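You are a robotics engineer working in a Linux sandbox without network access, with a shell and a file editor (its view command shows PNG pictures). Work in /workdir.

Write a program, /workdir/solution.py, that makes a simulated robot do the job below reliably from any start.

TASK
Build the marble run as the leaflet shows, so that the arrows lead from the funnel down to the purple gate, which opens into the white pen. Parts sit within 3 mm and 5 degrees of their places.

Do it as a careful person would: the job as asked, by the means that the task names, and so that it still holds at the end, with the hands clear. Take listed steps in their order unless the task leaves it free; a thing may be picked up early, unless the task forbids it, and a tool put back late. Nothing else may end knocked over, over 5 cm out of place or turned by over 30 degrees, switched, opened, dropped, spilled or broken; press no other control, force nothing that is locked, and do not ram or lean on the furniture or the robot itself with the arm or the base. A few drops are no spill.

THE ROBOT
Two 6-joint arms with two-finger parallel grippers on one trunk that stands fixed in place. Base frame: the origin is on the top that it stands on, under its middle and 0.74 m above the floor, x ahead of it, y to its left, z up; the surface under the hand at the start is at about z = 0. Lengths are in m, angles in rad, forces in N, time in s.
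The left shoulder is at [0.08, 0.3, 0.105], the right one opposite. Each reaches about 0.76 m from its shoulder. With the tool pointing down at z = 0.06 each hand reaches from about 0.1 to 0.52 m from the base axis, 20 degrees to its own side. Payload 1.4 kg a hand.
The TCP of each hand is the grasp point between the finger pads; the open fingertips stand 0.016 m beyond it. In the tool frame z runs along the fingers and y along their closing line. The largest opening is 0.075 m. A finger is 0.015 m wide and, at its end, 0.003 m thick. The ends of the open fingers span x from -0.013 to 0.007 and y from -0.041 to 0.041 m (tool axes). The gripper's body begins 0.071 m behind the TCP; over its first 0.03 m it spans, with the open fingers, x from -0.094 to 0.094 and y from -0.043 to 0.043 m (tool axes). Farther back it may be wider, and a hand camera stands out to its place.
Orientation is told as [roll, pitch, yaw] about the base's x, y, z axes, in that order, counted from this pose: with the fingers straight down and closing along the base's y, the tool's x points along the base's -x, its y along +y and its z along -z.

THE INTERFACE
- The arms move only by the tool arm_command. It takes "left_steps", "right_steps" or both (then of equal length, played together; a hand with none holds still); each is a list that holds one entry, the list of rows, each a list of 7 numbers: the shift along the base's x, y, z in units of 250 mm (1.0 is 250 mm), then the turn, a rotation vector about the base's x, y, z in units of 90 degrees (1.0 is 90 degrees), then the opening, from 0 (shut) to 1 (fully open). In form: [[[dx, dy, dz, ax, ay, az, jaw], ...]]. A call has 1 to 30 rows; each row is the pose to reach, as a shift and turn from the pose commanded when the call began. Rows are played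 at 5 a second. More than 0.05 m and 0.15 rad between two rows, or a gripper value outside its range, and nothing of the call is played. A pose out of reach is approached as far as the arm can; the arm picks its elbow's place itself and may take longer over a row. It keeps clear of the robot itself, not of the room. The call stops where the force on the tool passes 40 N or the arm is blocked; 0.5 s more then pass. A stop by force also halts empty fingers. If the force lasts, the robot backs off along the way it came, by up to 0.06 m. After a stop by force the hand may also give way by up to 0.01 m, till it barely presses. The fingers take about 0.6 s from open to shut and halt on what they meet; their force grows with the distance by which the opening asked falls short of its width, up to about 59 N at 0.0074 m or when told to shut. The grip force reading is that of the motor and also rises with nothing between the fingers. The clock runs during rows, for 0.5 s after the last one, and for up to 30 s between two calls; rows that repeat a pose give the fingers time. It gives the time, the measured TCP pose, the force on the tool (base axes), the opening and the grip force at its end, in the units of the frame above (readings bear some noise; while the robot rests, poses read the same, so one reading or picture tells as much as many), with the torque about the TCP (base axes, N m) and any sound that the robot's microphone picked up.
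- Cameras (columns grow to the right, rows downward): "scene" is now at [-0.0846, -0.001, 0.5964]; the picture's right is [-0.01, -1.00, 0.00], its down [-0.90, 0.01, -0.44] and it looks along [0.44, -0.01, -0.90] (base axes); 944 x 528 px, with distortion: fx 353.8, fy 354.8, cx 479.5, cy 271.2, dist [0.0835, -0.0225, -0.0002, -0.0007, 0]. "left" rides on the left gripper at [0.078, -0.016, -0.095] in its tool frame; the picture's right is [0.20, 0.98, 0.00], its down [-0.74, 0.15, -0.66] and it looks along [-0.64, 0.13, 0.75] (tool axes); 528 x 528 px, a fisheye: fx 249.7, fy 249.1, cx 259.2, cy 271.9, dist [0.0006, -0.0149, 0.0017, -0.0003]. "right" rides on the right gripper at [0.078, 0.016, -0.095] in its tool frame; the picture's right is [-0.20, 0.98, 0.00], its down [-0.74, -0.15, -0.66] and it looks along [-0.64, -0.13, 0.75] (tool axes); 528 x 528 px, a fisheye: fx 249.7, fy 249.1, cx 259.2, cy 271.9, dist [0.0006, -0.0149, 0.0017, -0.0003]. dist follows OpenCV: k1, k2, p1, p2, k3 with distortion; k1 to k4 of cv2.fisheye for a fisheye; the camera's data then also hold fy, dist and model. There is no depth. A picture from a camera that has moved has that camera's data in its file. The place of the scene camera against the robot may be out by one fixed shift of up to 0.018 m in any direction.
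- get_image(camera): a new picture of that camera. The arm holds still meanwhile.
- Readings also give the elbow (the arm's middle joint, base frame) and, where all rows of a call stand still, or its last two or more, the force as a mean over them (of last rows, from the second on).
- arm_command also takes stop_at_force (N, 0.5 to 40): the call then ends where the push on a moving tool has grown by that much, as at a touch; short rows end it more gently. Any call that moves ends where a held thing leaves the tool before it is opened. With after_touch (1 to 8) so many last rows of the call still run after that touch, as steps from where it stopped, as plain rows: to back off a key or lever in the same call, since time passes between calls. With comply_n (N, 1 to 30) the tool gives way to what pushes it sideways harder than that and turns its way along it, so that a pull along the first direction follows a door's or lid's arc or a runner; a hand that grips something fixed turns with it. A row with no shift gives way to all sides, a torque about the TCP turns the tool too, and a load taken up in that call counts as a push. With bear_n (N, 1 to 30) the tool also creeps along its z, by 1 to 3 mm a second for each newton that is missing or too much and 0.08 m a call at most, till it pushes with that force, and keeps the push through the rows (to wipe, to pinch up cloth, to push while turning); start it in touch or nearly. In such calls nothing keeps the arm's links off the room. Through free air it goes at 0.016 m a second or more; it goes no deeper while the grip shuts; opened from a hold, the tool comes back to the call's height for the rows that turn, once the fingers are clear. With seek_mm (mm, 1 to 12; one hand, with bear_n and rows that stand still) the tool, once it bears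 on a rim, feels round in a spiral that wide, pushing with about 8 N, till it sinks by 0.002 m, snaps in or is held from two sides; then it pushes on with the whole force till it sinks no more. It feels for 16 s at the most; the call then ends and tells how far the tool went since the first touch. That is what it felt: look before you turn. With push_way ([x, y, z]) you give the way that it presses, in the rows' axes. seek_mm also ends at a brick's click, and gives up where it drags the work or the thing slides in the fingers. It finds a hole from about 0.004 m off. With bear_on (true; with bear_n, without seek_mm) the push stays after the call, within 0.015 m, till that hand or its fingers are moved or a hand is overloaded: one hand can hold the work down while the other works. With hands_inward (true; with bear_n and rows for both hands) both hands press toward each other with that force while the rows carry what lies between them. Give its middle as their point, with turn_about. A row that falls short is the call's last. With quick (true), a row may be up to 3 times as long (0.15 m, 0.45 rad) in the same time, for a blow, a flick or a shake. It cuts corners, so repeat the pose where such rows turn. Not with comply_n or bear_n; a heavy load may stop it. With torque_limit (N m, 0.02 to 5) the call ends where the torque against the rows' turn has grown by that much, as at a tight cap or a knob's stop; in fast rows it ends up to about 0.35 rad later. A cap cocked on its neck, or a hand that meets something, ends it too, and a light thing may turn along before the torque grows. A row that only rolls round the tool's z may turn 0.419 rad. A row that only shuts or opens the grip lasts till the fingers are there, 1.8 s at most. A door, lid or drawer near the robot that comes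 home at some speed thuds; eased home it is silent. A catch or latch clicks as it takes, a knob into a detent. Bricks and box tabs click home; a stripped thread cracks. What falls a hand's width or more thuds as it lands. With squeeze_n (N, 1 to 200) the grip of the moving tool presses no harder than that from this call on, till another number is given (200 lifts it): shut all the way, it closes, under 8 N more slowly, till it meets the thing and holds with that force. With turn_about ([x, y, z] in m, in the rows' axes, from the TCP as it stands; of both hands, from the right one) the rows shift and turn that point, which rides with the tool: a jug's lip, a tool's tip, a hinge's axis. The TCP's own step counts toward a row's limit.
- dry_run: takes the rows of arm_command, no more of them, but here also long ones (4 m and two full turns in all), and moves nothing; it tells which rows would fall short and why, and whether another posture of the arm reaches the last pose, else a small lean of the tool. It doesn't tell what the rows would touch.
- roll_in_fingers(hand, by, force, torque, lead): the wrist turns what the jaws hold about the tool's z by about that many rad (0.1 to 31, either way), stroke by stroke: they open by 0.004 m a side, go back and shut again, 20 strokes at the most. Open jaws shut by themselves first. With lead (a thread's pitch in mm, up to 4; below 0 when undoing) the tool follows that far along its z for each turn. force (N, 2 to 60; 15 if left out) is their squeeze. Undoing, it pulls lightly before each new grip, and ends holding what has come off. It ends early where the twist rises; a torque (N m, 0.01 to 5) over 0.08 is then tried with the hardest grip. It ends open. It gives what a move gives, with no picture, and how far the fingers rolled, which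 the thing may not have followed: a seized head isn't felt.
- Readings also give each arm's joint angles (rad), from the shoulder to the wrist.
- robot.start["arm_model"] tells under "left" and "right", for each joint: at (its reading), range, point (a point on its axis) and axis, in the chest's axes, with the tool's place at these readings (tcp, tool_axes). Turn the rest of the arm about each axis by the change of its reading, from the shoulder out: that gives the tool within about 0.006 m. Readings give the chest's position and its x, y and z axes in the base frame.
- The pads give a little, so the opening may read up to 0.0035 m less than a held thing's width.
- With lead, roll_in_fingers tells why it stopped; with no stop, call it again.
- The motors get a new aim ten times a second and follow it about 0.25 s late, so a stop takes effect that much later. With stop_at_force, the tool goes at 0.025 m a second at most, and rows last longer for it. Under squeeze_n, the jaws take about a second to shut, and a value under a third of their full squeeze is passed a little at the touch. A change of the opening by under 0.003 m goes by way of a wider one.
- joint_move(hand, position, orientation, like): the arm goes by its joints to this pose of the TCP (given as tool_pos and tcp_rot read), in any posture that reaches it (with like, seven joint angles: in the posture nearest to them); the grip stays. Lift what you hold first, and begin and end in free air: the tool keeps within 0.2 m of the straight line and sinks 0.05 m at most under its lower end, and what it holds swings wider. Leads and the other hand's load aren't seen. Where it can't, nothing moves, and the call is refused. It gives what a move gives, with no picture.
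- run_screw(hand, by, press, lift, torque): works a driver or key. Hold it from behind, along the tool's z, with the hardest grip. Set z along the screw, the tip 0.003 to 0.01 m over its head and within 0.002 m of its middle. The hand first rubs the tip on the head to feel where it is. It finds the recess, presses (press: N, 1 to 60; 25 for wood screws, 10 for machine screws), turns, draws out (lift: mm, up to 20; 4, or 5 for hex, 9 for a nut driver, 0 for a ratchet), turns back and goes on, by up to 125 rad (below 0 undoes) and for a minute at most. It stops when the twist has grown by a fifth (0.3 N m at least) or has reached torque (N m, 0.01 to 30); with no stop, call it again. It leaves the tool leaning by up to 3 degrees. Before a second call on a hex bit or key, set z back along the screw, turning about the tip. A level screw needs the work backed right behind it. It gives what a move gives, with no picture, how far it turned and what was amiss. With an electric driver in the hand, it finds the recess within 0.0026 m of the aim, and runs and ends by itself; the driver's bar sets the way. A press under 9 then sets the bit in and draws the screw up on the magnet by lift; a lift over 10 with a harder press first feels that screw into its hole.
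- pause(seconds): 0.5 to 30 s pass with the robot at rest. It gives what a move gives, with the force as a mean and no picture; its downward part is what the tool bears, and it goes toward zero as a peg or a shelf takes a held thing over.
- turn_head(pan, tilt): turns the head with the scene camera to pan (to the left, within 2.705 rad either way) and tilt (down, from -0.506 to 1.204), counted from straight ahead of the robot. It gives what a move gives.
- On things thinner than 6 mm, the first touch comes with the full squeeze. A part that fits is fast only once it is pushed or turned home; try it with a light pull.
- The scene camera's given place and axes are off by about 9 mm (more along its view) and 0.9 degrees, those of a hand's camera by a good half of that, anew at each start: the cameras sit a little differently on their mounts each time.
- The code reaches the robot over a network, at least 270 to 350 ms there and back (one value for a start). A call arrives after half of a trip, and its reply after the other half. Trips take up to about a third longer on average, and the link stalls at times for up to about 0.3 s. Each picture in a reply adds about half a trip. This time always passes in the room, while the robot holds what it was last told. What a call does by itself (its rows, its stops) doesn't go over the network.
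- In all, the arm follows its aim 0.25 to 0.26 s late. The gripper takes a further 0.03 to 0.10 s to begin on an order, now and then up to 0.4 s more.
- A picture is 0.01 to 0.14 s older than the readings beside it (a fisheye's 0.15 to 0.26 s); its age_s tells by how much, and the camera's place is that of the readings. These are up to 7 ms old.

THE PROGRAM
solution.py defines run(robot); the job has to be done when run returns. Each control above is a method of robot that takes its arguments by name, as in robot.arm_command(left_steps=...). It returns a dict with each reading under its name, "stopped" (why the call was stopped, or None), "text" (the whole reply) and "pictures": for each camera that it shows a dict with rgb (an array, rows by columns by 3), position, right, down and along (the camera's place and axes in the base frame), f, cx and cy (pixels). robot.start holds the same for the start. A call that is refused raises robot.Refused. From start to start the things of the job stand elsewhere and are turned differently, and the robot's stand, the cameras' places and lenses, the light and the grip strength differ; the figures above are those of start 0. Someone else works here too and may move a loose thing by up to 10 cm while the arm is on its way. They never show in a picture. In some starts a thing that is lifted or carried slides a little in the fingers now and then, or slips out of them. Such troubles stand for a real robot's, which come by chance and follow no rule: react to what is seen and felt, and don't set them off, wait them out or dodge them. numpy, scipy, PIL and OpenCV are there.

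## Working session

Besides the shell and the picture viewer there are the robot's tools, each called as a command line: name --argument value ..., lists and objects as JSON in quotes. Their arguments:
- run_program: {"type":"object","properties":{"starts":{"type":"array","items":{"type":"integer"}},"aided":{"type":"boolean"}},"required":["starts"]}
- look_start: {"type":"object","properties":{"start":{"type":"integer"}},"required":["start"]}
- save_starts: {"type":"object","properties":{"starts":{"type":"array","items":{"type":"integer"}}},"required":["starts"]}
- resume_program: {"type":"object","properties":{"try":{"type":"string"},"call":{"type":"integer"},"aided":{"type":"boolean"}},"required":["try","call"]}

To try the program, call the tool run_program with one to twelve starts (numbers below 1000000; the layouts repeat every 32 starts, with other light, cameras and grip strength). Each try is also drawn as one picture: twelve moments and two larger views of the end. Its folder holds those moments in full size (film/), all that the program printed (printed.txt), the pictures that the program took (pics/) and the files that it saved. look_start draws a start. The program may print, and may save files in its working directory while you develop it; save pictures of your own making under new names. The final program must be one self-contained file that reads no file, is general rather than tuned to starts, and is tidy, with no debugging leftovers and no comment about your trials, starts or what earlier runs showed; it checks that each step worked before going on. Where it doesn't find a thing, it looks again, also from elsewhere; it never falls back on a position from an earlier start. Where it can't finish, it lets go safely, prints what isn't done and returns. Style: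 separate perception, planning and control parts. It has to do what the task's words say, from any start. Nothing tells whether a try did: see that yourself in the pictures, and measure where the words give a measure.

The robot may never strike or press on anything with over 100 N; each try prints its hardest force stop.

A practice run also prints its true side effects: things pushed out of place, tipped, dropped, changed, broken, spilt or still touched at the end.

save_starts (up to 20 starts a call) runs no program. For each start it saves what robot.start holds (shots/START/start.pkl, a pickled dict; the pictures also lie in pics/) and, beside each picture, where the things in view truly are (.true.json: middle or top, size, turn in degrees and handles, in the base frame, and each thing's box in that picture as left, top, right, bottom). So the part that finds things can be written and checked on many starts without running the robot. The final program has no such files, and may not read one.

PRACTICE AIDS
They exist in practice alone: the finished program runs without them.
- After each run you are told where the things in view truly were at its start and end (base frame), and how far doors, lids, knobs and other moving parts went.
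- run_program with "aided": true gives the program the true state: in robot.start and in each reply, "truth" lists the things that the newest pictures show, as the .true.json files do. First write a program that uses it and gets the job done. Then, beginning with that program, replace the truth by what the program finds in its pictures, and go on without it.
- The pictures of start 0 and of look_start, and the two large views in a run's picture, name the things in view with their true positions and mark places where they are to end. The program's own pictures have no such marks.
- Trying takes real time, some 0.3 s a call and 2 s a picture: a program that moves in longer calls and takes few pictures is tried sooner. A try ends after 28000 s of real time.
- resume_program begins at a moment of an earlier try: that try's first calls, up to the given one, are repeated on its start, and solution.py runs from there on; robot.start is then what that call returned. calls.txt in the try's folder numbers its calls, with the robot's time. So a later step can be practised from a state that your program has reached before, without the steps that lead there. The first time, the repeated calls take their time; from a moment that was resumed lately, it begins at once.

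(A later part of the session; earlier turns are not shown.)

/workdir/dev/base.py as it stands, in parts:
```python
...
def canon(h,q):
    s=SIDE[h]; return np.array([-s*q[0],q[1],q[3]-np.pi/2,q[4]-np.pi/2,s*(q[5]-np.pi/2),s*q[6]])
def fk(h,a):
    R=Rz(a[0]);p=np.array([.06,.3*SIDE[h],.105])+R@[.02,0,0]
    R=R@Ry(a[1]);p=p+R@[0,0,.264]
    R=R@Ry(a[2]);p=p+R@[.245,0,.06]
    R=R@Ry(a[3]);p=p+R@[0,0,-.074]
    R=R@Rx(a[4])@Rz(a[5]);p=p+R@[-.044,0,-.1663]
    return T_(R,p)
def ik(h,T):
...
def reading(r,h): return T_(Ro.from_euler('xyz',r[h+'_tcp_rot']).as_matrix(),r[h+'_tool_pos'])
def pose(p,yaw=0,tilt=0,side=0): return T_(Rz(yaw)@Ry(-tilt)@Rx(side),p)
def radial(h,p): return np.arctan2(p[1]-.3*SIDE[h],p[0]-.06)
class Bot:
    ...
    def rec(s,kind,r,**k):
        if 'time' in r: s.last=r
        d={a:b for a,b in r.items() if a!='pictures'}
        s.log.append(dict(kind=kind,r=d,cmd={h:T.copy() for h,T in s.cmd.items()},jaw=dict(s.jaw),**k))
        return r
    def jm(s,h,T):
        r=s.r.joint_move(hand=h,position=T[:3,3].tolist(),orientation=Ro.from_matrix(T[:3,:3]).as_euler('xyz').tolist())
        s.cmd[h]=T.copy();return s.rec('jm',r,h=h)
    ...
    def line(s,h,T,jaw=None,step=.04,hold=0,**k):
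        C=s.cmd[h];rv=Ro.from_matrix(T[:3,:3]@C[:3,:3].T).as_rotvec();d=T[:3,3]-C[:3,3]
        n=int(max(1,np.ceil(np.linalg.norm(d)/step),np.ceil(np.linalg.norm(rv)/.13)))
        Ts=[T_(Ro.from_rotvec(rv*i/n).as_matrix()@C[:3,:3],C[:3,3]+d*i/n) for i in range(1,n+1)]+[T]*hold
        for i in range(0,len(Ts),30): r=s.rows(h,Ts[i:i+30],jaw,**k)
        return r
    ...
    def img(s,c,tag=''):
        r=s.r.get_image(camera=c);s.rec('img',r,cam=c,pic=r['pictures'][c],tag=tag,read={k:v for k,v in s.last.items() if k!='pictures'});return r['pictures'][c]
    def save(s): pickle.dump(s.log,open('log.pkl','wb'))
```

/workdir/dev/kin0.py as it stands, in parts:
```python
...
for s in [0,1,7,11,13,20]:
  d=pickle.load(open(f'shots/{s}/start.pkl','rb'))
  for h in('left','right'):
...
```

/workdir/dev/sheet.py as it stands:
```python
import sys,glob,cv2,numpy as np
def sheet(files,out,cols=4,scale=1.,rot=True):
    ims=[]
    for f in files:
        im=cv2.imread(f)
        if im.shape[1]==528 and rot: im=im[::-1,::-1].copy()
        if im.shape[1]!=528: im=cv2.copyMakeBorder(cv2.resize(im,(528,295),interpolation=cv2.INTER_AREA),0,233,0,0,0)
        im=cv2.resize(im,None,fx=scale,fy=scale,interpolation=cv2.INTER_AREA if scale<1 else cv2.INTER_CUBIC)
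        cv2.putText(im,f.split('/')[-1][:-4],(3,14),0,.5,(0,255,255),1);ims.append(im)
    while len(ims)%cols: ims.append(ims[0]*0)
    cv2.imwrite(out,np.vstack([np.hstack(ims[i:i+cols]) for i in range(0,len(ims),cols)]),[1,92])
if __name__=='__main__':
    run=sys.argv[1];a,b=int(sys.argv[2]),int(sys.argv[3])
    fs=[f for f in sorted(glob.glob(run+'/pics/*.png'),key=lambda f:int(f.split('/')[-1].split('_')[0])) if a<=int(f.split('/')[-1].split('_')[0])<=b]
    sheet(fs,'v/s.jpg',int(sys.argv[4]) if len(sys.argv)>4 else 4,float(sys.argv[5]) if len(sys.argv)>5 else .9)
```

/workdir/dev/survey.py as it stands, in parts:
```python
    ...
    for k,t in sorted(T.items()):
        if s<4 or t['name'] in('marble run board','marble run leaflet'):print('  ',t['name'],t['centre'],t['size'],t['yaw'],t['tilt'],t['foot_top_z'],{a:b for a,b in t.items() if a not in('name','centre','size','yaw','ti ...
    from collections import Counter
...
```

```bash
cd /workdir; cat > dev/zoom.py <<'E'
import cv2,numpy as np,sys
def crop(f,cx,cy,r,out=470,gain=1.,rot=True):
    im=cv2.imread(f)
    if rot and im.shape[1]==528: im=im[::-1,::-1]
    M=np.array([[out/2/r,0,out/2-cx*out/2/r],[0,out/2/r,out/2-cy*out/2/r]])
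    return np.clip(cv2.warpAffine(im,M,(out,out),flags=cv2.INTER_CUBIC)*gain,0,255).astype(np.uint8)
def grid(ims,cols,name):
    while len(ims)%cols: ims.append(ims[0]*0)
    cv2.imwrite(name,np.vstack([np.hstack(ims[i:i+cols]) for i in range(0,len(ims),cols)]),[1,93])
if __name__=='__main__':
    p='runs/005_start0/pics/'
    grid([crop(p+'009_left.png',272,338,60,gain=1.7),crop(p+'007_left.png',282,330,50,gain=1.3),crop(p+'018_left.png',180,345,65,gain=1.7),crop(p+'018_left.png',365,360,65,gain=1.7),
      crop(p+'021_left.png',295,400,65,gain=1.7),crop(p+'023_left.png',264,330,50,gain=1.5),crop(p+'028_left.png',370,350,90,gain=1.6),crop(p+'058_right.png',290,315,65,gain=1.3),
      crop(p+'070_right.png',280,310,55,gain=1.8),crop(p+'072_right.png',280,310,65,gain=1.8),crop(p+'048_right.png',375,450,70,gain=1.3),crop(p+'048_right.png',200,350,65,gain=1.3)],4,'v/z.jpg')
E
ls runs/005_start0/pics/ | tail -12; python3 dev/zoom.py
cat > dev/an1.py <<'E'
import sys;sys.path.insert(0,'dev')
from base import *
np.set_printoptions(precision=1,suppress=True,linewidth=170)
L=pickle.load(open(sys.argv[1]+'/log.pkl','rb'))
prev={}
for e in L:
    if e['kind'] in('rows','jm'):
        h=e['h'];c=ik(h,e['cmd'][h]);a=canon(h,e['r'][h+'_joint angles']);T=reading(e['r'],h)
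        d=c-prev.get(h,c);prev[h]=c
        print(h[0],'%.1f'%e['r']['time'],'move',np.sign(np.round(d,2)).astype(int),'err mrad',(a-c)*1e3,'mm',(T[:3,3]-e['cmd'][h][:3,3])*1e3,'fk',np.round(np.linalg.norm(fk(h,a)[:3,3]-T[:3,3])*1e3,1),'F',e['r'][h+'_force'])
E
python3 dev/an1.py runs/005_start0
```

```text
070_right.json
070_right.png
072_right.json
072_right.png
074_right.json
074_right.png
077_right.json
077_right.png
079_right.json
079_right.png
082_scene.json
082_scene.png
l 1.0 move [0 0 0 0 0 0] err mrad [-3.   7.9 -9.3  3.8 -4.8  9. ] mm [ 1.2 -2.5  0. ] fk 0.4 F [3.6, -0.2, 2.3]
r 2.2 move [0 0 0 0 0 0] err mrad [ 3.  10.9 -9.3  7.8  6.8  3. ] mm [ 0.8  1.8 -1. ] fk 0.3 F [5.0, 0.3, 2.0]
l 3.8 move [-1 -1  1 -1  0  0] err mrad [  8.6   8.8 -14.5  12.   -6.8   3. ] mm [0.9 0.8 1.2] fk 0.4 F [1.9, -0.4, 2.0]
l 5.2 move [ 1  1  0 -1  0  0] err mrad [ -2.8 -10.8   2.9   7.2  -4.8   0. ] mm [-2.4 -0.7  2.7] fk 0.5 F [-0.6, -0.3, -0.1]
l 7.4 move [-1 -1  1 -1  0  0] err mrad [  1.2   9.3 -12.9  15.1  -1.8   5. ] mm [-0.1 -0.1  1. ] fk 0.2 F [1.6, 0.5, -0.6]
l 9.9 move [ 1  1 -1  1  0  0] err mrad [ -6.8 -14.2  16.4 -10.8  -3.8  -2. ] mm [-2.5 -1.7  0.3] fk 0.2 F [-5.6, 1.9, -2.3]
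l 12.2 move [ 1 -1  1 -1  0  1] err mrad [  1.    4.3   6.   -3.9   3.2 -11.1] mm [-1.   1.1 -2.9] fk 0.4 F [5.0, 0.0, 2.1]
l 13.8 move [-1  1  1 -1  0 -1] err mrad [  5.8 -14.    2.5  -4.1   2.2   7. ] mm [0.  1.6 3.2] fk 0.6 F [-2.5, -1.3, 0.1]
l 15.8 move [ 0 -1  1 -1  0 -1] err mrad [ 3.8  9.7 -5.9  3.7  0.2  2. ] mm [ 0.3  0.9 -1.2] fk 0.4 F [2.6, 0.4, 1.5]
l 19.3 move [ 1  1 -1  1  0  1] err mrad [ -2.8 -10.   10.6  -2.2   5.2  -6.3] mm [-2.3 -0.4  0.5] fk 0.5 F [-1.9, -0.9, -2.1]
l 22.2 move [ 1  1 -1 -1  0 -1] err mrad [ -4.4 -12.1   8.5   9.    3.2   7. ] mm [-2.9 -3.2  2.7] fk 0.6 F [0.1, 0.3, 1.0]
l 25.1 move [-1 -1  1  1  0  0] err mrad [ 3.1  6.5  2.1 -7.2 -4.8  7. ] mm [ 1.9 -0.2 -2.3] fk 0.5 F [5.2, -1.5, 2.1]
l 27.2 move [-1  1  1 -1  0  0] err mrad [  3.3 -12.9   0.1   2.2  -3.8   9. ] mm [0.4 0.3 5.2] fk 0.5 F [0.5, 0.8, 1.9]
l 29.5 move [-1  1 -1  1  0  0] err mrad [  3.9 -36.1  58.3 -36.7  -6.8  -0. ] mm [-0.5  1.7  1.4] fk 0.4 F [-5.4, 5.3, -5.2]
l 31.2 move [ 0 -1  1 -1  0  0] err mrad [ 2.9  0.2 22.6 -5.4 -4.8 -0. ] mm [ 0.3  0.6 -6.1] fk 0.5 F [-0.5, 1.1, -1.7]
l 33.6 move [-1 -1  1  1  1  1] err mrad [  3.4   2.4  15.6 -17.2 -11.3  -5.4] mm [ 1.2 -2.4 -4.3] fk 0.4 F [0.0, 1.4, -1.5]
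l 35.7 move [ 1  1  1 -1 -1 -1] err mrad [ -3.1  -4.7 -24.1  16.    6.4   5.9] mm [-0.  -0.9  9.1] fk 0.2 F [1.5, -2.1, 2.5]
l 38.2 move [ 1 -1  1  1 -1 -1] err mrad [-11.3   4.3   0.3 -12.2  14.2  14. ] mm [ 2.5 -1.7 -0.4] fk 0.6 F [2.0, -1.6, 2.2]
l 41.5 move [ 1 -1  1  1  0  0] err mrad [-9.2 -1.6 -5.5 -0.5  7.2 -2. ] mm [1.3 0.3 2.1] fk 0.2 F [0.6, 2.6, 1.8]
r 42.7 move [ 1  1 -1  1  0  0] err mrad [ -6.6 -22.2  26.9 -15.3   3.8   2. ] mm [-2.4 -1.9  1.2] fk 0.4 F [-6.3, -0.6, -2.7]
r 44.2 move [ 0  1  1 -1  0  0] err mrad [ -3.8 -21.1  14.6  -0.1   3.8   2. ] mm [-3.2 -1.3  4.5] fk 0.3 F [-2.4, -0.4, 0.3]
r 46.3 move [ 0 -1  1 -1  0  0] err mrad [ -6.6  13.4 -10.6  12.6   3.8   2. ] mm [ 0.4 -1.9 -1.8] fk 0.6 F [4.4, 0.1, 0.9]
r 49.7 move [ 1  1 -1  1  0  1] err mrad [ -4.5 -12.2   9.6  -6.1   3.8  -9.1] mm [-0.9 -1.   1.7] fk 0.3 F [-3.8, -1.4, -1.4]
r 54.2 move [-1  1 -1  1  0 -1] err mrad [  5.6 -14.6  18.8 -12.7  -7.2   7. ] mm [-0.3  1.   1.2] fk 0.2 F [-6.2, 4.6, -3.3]
r 55.7 move [ 0 -1  1 -1  0  0] err mrad [ 5.6  4.4 -7.4  7.3 -7.2 -0. ] mm [0.6 0.4 0.7] fk 0.7 F [4.1, -3.8, 1.7]
r 57.8 move [ 0 -1  1 -1  0  0] err mrad [ 3.6  9.2 -1.   0.2 -3.2  3. ] mm [ 0.4  0.  -2.8] fk 0.7 F [2.4, -2.4, 1.5]
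r 60.3 move [ 1 -1 -1  1  0  0] err mrad [ -9.    9.   15.5 -11.1   1.8   3. ] mm [-0.5 -2.4 -6.2] fk 0.1 F [-3.1, -1.3, -3.2]
r 63.0 move [ 1  1 -1  1  0  0] err mrad [ -0.2 -12.7  20.6 -16.5   4.8  -3. ] mm [-1.2  0.  -1.3] fk 0.2 F [-3.2, -5.4, -2.4]
r 65.1 move [ 1 -1  1 -1  0  0] err mrad [-10.4   9.9  -3.3   0.8   6.8   5. ] mm [ 1.5  0.5 -1.6] fk 0.3 F [1.8, 4.0, 1.2]
r 66.6 move [ 0  1  1 -1  0  0] err mrad [-6.4 -5.  -6.9  1.3  6.8  2. ] mm [0.8 1.8 3.1] fk 0.5 F [0.3, 1.0, 2.0]
r 69.7 move [-1 -1  1  0  0 -1] err mrad [ 0.6 10.6 -6.8 -0.4 -0.2 11. ] mm [ 0.3  0.7 -0.5] fk 0.7 F [0.1, -0.5, 0.7]
r 71.6 move [ 1 -1  1  1 -1 -1] err mrad [-106.8   30.1  -21.3  -35.2  164.4  274.2] mm [-2.1  1.  -3.2] fk 0.2 F [1.7, 1.0, 0.2]
r 73.7 move [-1 -1  1 -1  1 -1] err mrad [-103.7   48.8    4.6  -28.   156.8  276.3] mm [-2.  -1.6 -3. ] fk 0.3 F [0.3, 1.6, 0.6]
r 76.8 move [-1  1 -1  1  0  1] err mrad [  38.3  134.9 -146.3  171.9  -19.2  122. ] mm [-5.  -0.3 -2.2] fk 0.4 F [-4.5, -3.8, -3.8]
r 80.9 move [-1 -1  1 -1  0  0] err mrad [  35.2  158.4 -152.5  163.5  -38.2  134. ] mm [-2.2 -2.6 -2.9] fk 0.6 F [0.5, -2.0, 0.8]
```

View /workdir/v/z.jpg

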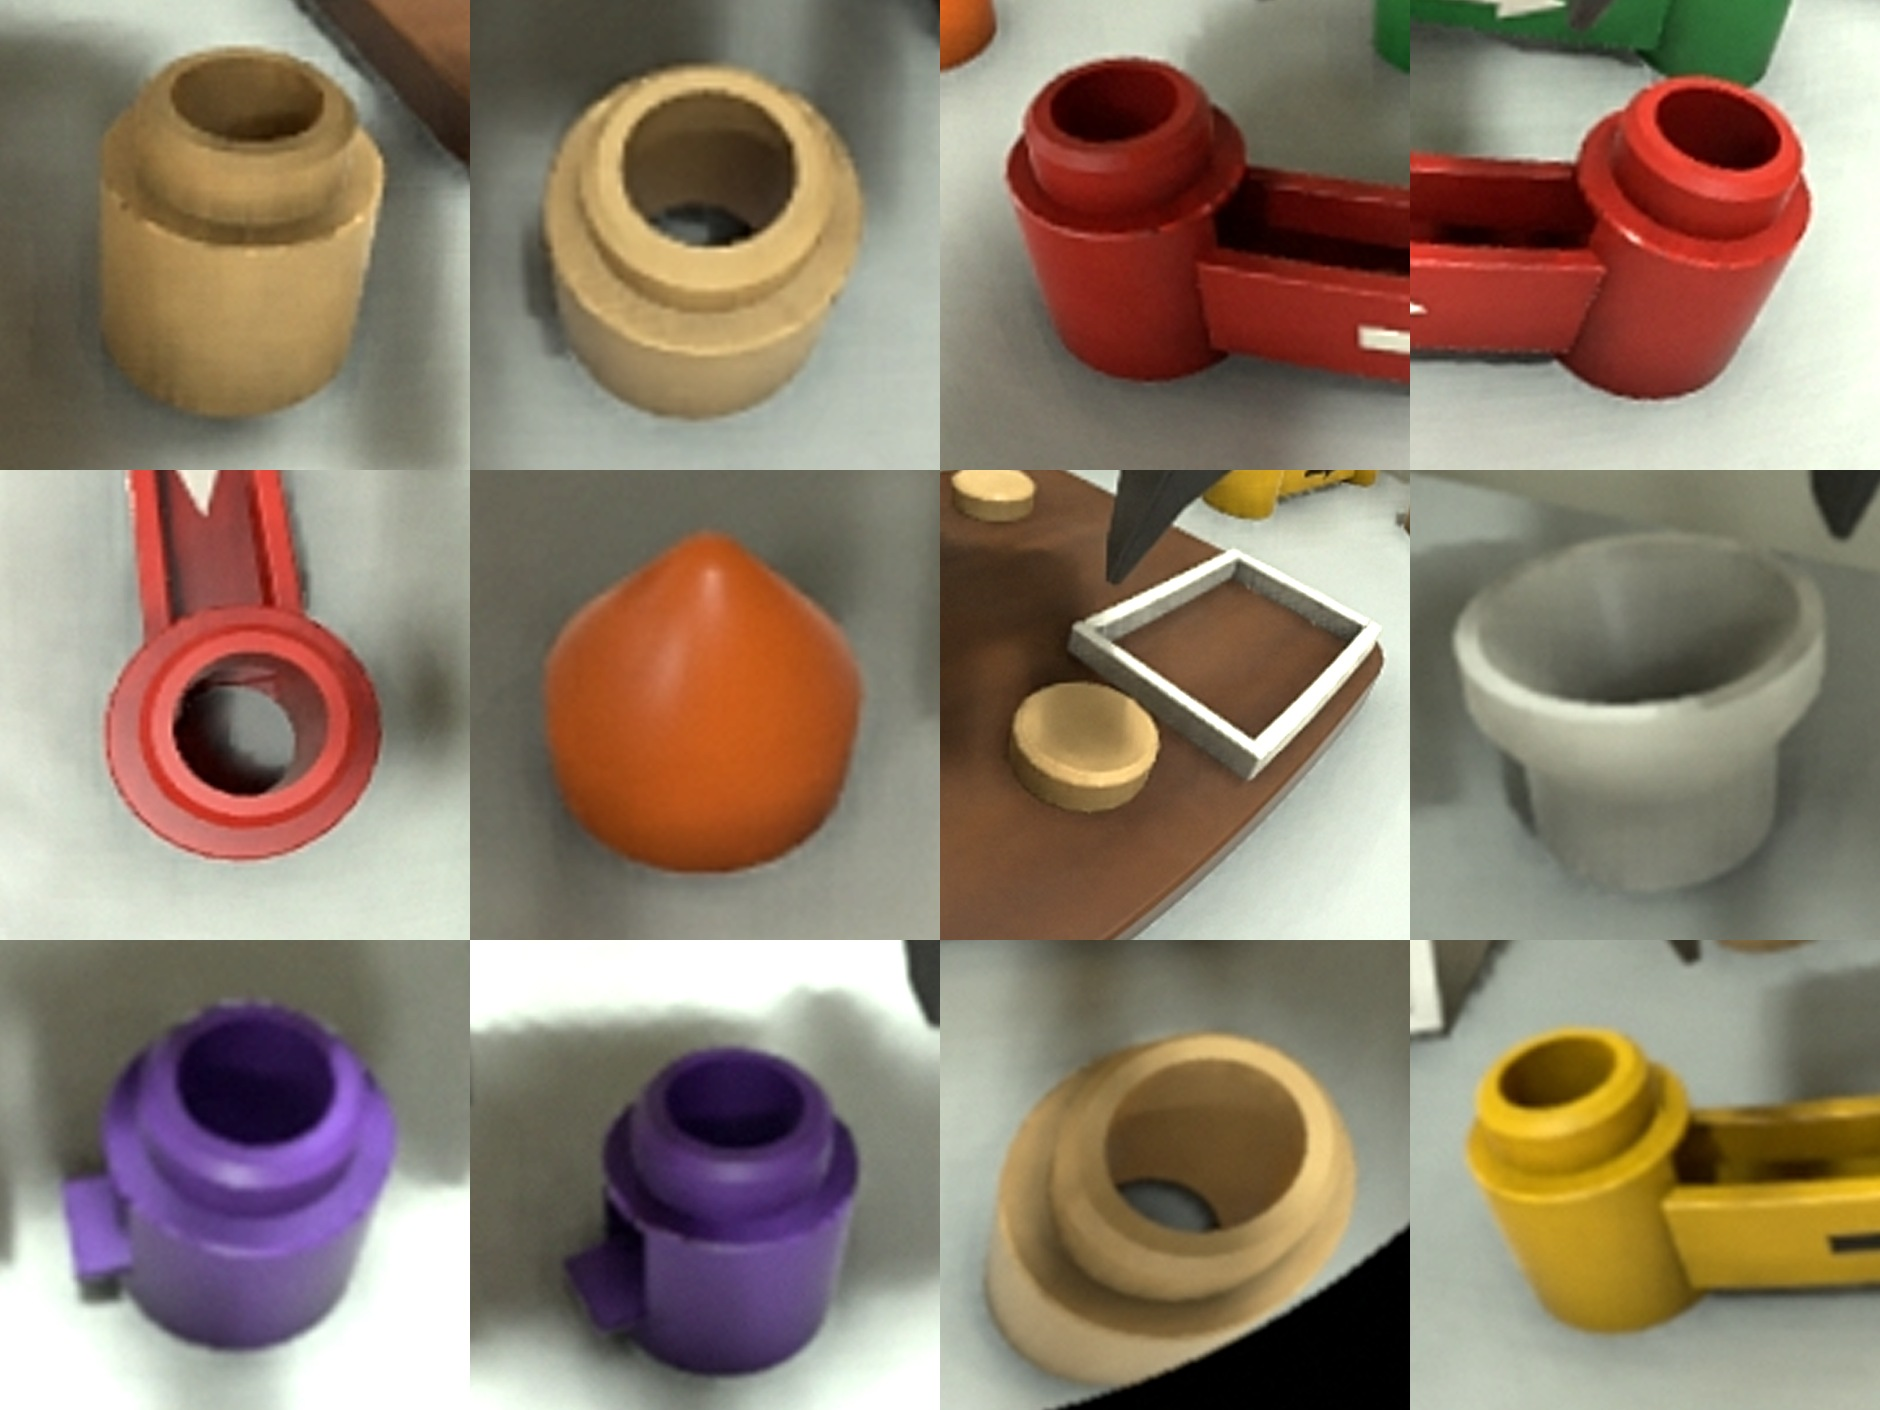

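```bash
cd /workdir; cat > dev/col.py <<'E'
import json,pickle,numpy as np,cv2
from collections import defaultdict
np.set_printoptions(precision=2,suppress=True,linewidth=150)
W=900;canvas=np.full((900,1500,3),40,np.uint8)
def wb(rgb):
    x=rgb.reshape(-1,3).astype(float);v=x.max(1);s=(v-x.min(1))/(v+1)
    m=(s<.25)&(v>70);x=x[m];l=x.sum(1);lo,hi=np.percentile(l,[50,90]);return np.median(x[(l>lo)&(l<hi)],0)
pts=[]
for s in range(32):
    d=pickle.load(open(f'shots/{s}/start.pkl','rb'))
    for c in('scene','left','right'):
        rgb=d['pictures'][c]['rgb'];w=wb(rgb)
        if s%4==0: print(s,c,w,end='; ')
        im=(rgb/w).astype(np.float32);hsv=cv2.cvtColor(im,cv2.COLOR_RGB2HSV)
        for t in json.load(open(f'shots/{s}/pics/000_{c}.true.json'))['things']:
            if 'box' not in t or t['name'] in('marble','marble run leaflet','marble dish'): continue
            l,tp,r,b=t['box']
            if l<0 or tp<0 or r>rgb.shape[1] or b>528: continue
            k=(r-l)//4,(b-tp)//4
            p=hsv[tp+k[1]:b-k[1],l+k[0]:r-k[0]].reshape(-1,3)
            if len(p)<5: continue
            p=p[np.random.randint(len(p),size=120)]
            col={'marble run board':(40,70,130),'purple gate':(255,0,180),'blue chute':(255,80,0),'green chute':(0,200,0),'yellow chute':(0,255,255),'red chute':(0,0,255),'tower tube':(150,200,230),'marble funnel':(255,255,255),'tower roof':(0,140,255)}[t['name']]
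            pts+=[(q,col) for q in p if q[1]>.12 or t['name']=='marble funnel']
np.random.seed(0)
def hx(h):
    h=(h+30)%360-30
    return int((h+30)*10) if h<70 else int(1000+(h-70)*1.9)
for i in np.random.permutation(len(pts)):
    q,col=pts[i]
    canvas[int(499-q[1]*499),min(hx(q[0]),1499)]=col
    if q[1]>.3: canvas[int(899-min(q[2],1.9)*200),min(hx(q[0]),1499)]=col
for h in list(range(-20,70,10))+list(range(90,330,30)): cv2.putText(canvas,str(h),(hx(h),515),0,.5,(255,255,255));canvas[:,hx(h)]=80
for k in range(1,10): canvas[int(499-k*49.9)]=80
for k in (.25,.5,1,1.5): canvas[int(899-k*200)]=80
cv2.imwrite('v/col.png',canvas)
E
python3 dev/col.py
cat > dev/leaf2.py <<'E'
import cv2,numpy as np
ref=cv2.imread('shots/5/pics/000_scene.png');c=np.float32([[378,19],[614,19],[590,189],[396,189]]);dst=np.float32([[0,0],[420,0],[420,297],[0,297]])
R=cv2.warpPerspective(ref,cv2.getPerspectiveTransform(c,dst),(420,297),flags=cv2.INTER_CUBIC)
S=cv2.SIFT_create(contrastThreshold=.02);k0,d0=S.detectAndCompute(R,None);out=[]
for s in range(32):
    im=cv2.resize(cv2.imread(f'shots/{s}/pics/000_scene.png'),None,fx=2,fy=2,interpolation=cv2.INTER_CUBIC);k,d=S.detectAndCompute(im,None)
    m=[a for a,b in cv2.BFMatcher().knnMatch(d0,d,k=2) if a.distance<.8*b.distance]
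    H,inl=cv2.findHomography(np.float32([k[a.trainIdx].pt for a in m]),np.float32([k0[a.queryIdx].pt for a in m]),cv2.RANSAC,4)
    o=cv2.warpPerspective(im,H,(420,297));o=cv2.resize(o,(315,222),interpolation=cv2.INTER_AREA);cv2.putText(o,str(s),(270,18),0,.6,(0,0,255),2);out.append(o)
out+=[out[0]*0]*4
cv2.imwrite('v/leafs.jpg',np.vstack([np.hstack(out[i:i+6]) for i in range(0,36,6)]),[1,92])
E
python3 dev/leaf2.py
```

```text
0 scene [167. 171. 155.]; 0 left [131. 135. 125.]; 0 right [133. 139. 128.]; 4 scene [161. 167. 153.]; 4 left [148. 152. 135.]; 4 right [112. 115. 101.]; 8 scene [162. 162. 147.]; 8 left [156. 150. 131.]; 8 right [130. 133. 123.]; 12 scene [164. 166. 145.]; 12 left [135. 137. 119.]; 12 right [139. 140. 125.]; 16 scene [167. 176. 162.]; 16 left [128. 137. 126.]; 16 right [156. 165. 153.]; 20 scene [143. 147. 130.]; 20 left [168. 169. 147.]; 20 right [150. 156. 136.]; 24 scene [190. 205. 199.]; 24 left [133. 136. 126.]; 24 right [143. 156. 151.]; 28 scene [145. 155. 152.]; 28 left [133. 138. 131.]; 28 right [117. 126. 121.]; 
```

View /workdir/v/col.png

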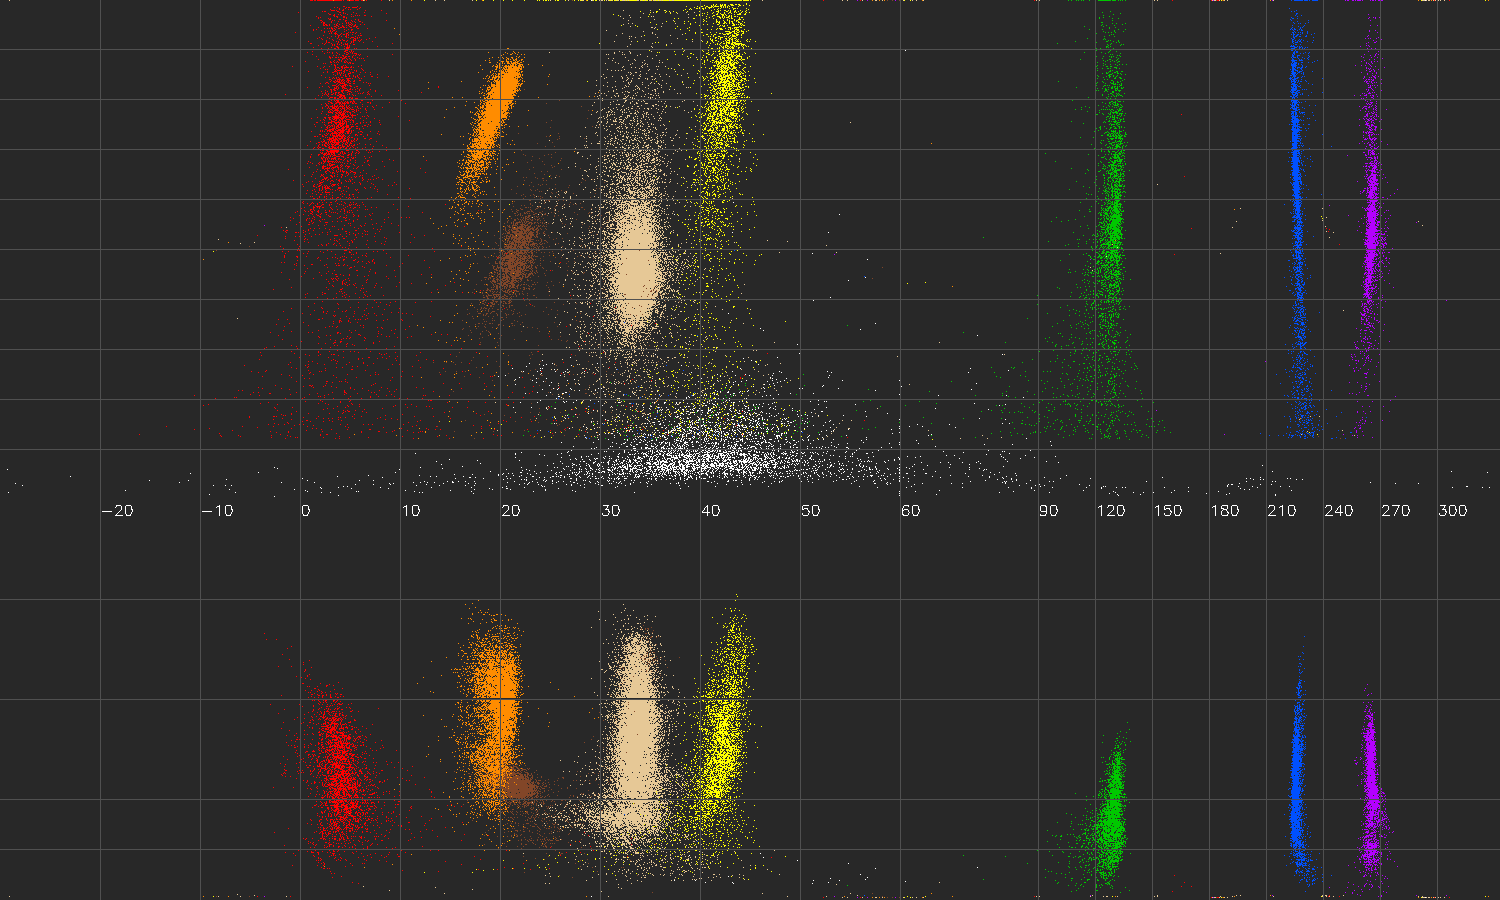

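View /workdir/v/leafs.jpg

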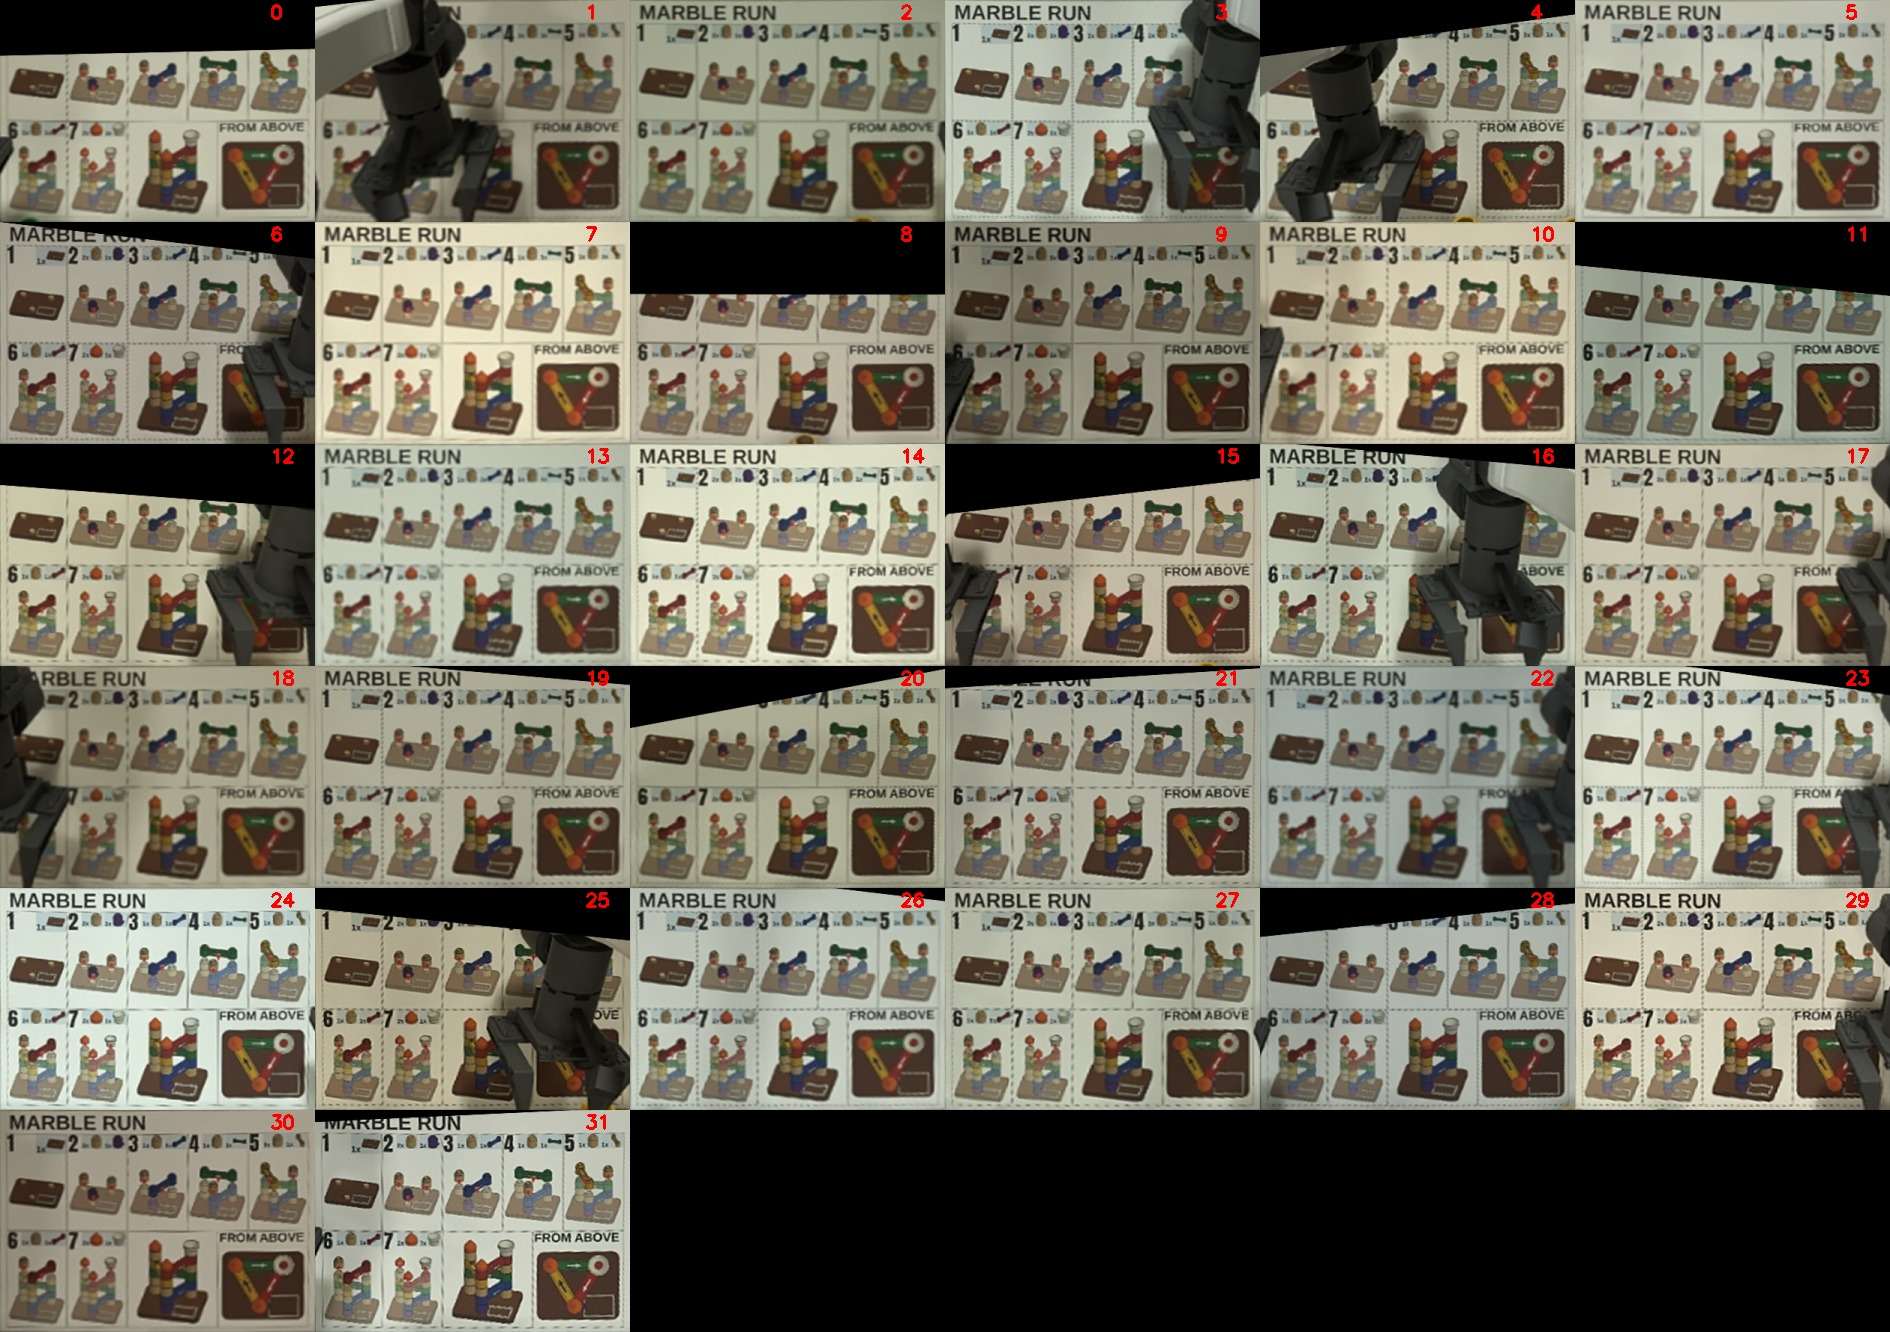

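```bash
cd /workdir; cat > solution.py <<'E'
import sys; sys.path.insert(0,'/workdir/dev')
from base import *
def run(robot):
    b=Bot(robot)
    try: go(b)
    finally: b.save()
def at(h,x,y,z,tilt=0,roll=0,side=0):
    return pose([x,y,z],radial(h,[x,y])+roll,tilt,side)
def go(b):
    b.jm('left',pose([.38,.3,.14],0,0.1)); b.jm('right',pose([.38,-.3,.14],0,0.1))
    # pick a tube with the left hand
    h='left'
    b.go(h,at(h,.3,.188,.10));b.line(h,at(h,.3,.188,.028),step=.02);b.img(h,'open');b.line(h,b.cmd[h],jaw=0,hold=3);b.img(h,'held');b.line(h,at(h,.3,.188,.12));b.img(h,'lifted')
    print(b.last['left_grip_width'],b.last['left_grasp_force'])
    b.go('right',pose([.30,-.16,.22],1.3,.6))
    for a in [([.33,.06,.2],-1.3,1.3),([.33,.05,.17],-.6,1.3),([.3,.07,.2],0.,.5),([.3,.09,.2],-1.5,.5),([.3,.09,.13],0.,0.)]:
        if b.go(h,pose(*a)): b.img('right','look')
    b.img('scene')
    b.go(h,at(h,.3,.188,.12));b.line(h,at(h,.3,.188,.028),step=.02);b.line(h,b.cmd[h],jaw=1,hold=3);b.line(h,at(h,.3,.188,.12))
    b.go(h,pose([.3,.07,.2],0.,.5));b.img('right','look');b.img(h,'j1')
    b.line(h,b.cmd[h],jaw=0.35,hold=3);b.img(h,'j.35');b.img('right','look')
    b.line(h,b.cmd[h],jaw=0.0,hold=3);b.img(h,'j0');b.img('right','look')
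    b.go(h,at(h,.15,.55,.2,.5),jaw=1);b.go('right',at('right',.15,-.55,.2,.5))
    b.rec('head',b.r.turn_head(pan=0,tilt=1.0)); b.img('scene')
E
```

```text
(no output)
```

run_program --starts '[0]' --aided true

```text
start 0: the program ran to its end; ended at 56 s after 38 calls; force stops 0; side effects: none; picture: runs/006_start0/film.png
truly, at the start (base frame, m): marble run board middle [0.409, 0.011, 0.016], turned -90.0 degrees; purple gate middle [0.108, -0.06, 0.025], turned 97.0 degrees; blue chute middle [0.23, -0.31, 0.025], turned -85.0 degrees; green chute middle [0.481, 0.296, 0.025], turned -90.0 degrees; yellow chute middle [0.427, -0.27, 0.025], turned -99.0 degrees; red chute middle [0.369, 0.327, 0.025], turned -83.0 degrees; tower tube middle [0.252, 0.074, 0.025], turned -151.0 degrees; tower tube middle [0.232, 0.314, 0.025], turned -108.0 degrees; tower tube middle [0.3, 0.188, 0.025], turned -142.0 degrees; tower tube middle [0.281, 0.525, 0.025], turned -119.0 degrees; tower tube middle [0.333, -0.289, 0.025], turned 19.0 degrees; tower tube middle [0.584, -0.241, 0.025], turned 7.0 degrees; marble funnel middle [0.368, -0.533, 0.021], turned 22.0 degrees; tower roof middle [0.424, 0.513, 0.021], turned 10.0 degrees; tower roof middle [0.309, -0.374, 0.021], turned -176.0 degrees; marble middle [0.629, -0.33, 0.012], turned -90.0 degrees
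truly, at the end (base frame, m): marble run board middle [0.409, 0.011, 0.016], turned -90.0 degrees; purple gate middle [0.108, -0.06, 0.025], turned 97.0 degrees; blue chute middle [0.23, -0.31, 0.025], turned -85.0 degrees; green chute middle [0.481, 0.296, 0.025], turned -90.0 degrees; yellow chute middle [0.427, -0.27, 0.025], turned -99.0 degrees; red chute middle [0.369, 0.327, 0.025], turned -83.0 degrees; tower tube middle [0.252, 0.074, 0.025], turned -151.0 degrees; tower tube middle [0.232, 0.314, 0.025], turned -108.0 degrees; tower tube middle [0.302, 0.19, 0.025], turned -142.0 degrees; tower tube middle [0.281, 0.525, 0.025], turned -119.0 degrees; tower tube middle [0.333, -0.289, 0.025], turned 19.0 degrees; tower tube middle [0.584, -0.241, 0.025], turned 7.0 degrees; marble funnel middle [0.368, -0.533, 0.021], turned 22.0 degrees; tower roof middle [0.424, 0.513, 0.021], turned 10.0 degrees; tower roof middle [0.309, -0.374, 0.021], turned -176.0 degrees
0.0426 58.5
```

```bash
cd /workdir; python3 dev/sheet.py runs/006_start0 1 100 4 0.9
```

```text
(no output)
```

View /workdir/v/s.jpg

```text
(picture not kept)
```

```bash
cd /workdir; cat > dev/z2.py <<'E'
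import sys;sys.path.insert(0,'dev')
from zoom import *
p='runs/006_start0/pics/'
def gm(im): return (255*(im/255.)**.55).astype(np.uint8)
def ticks(im,cx,cy,r):
    k=im.shape[0]/2/r
    for x in range(int(np.ceil((cx-r)/20))*20,cx+r,20): cv2.line(im,(int((x-cx+r)*k),0),(int((x-cx+r)*k),8),(0,255,255));cv2.putText(im,str(x),(int((x-cx+r)*k)-10,20),0,.35,(0,255,255))
    for y in range(int(np.ceil((cy-r)/20))*20,cy+r,20): cv2.line(im,(0,int((y-cy+r)*k)),(8,int((y-cy+r)*k)),(0,255,255));cv2.putText(im,str(y),(10,int((y-cy+r)*k)+4),0,.35,(0,255,255))
    return im
def c(f,x,y,r): return ticks(gm(crop(p+f,x,y,r,out=620)),x,y,r)
grid([c('014_right.png',230,240,30),c('025_scene.png',640,90,100),c('024_right.png',210,210,90),c('033_left.png',190,200,110),c('033_left.png',390,210,110),c('039_left.png',280,190,130)],3,'v/z.jpg')
E
python3 dev/z2.py
```

```text
(no output)
```

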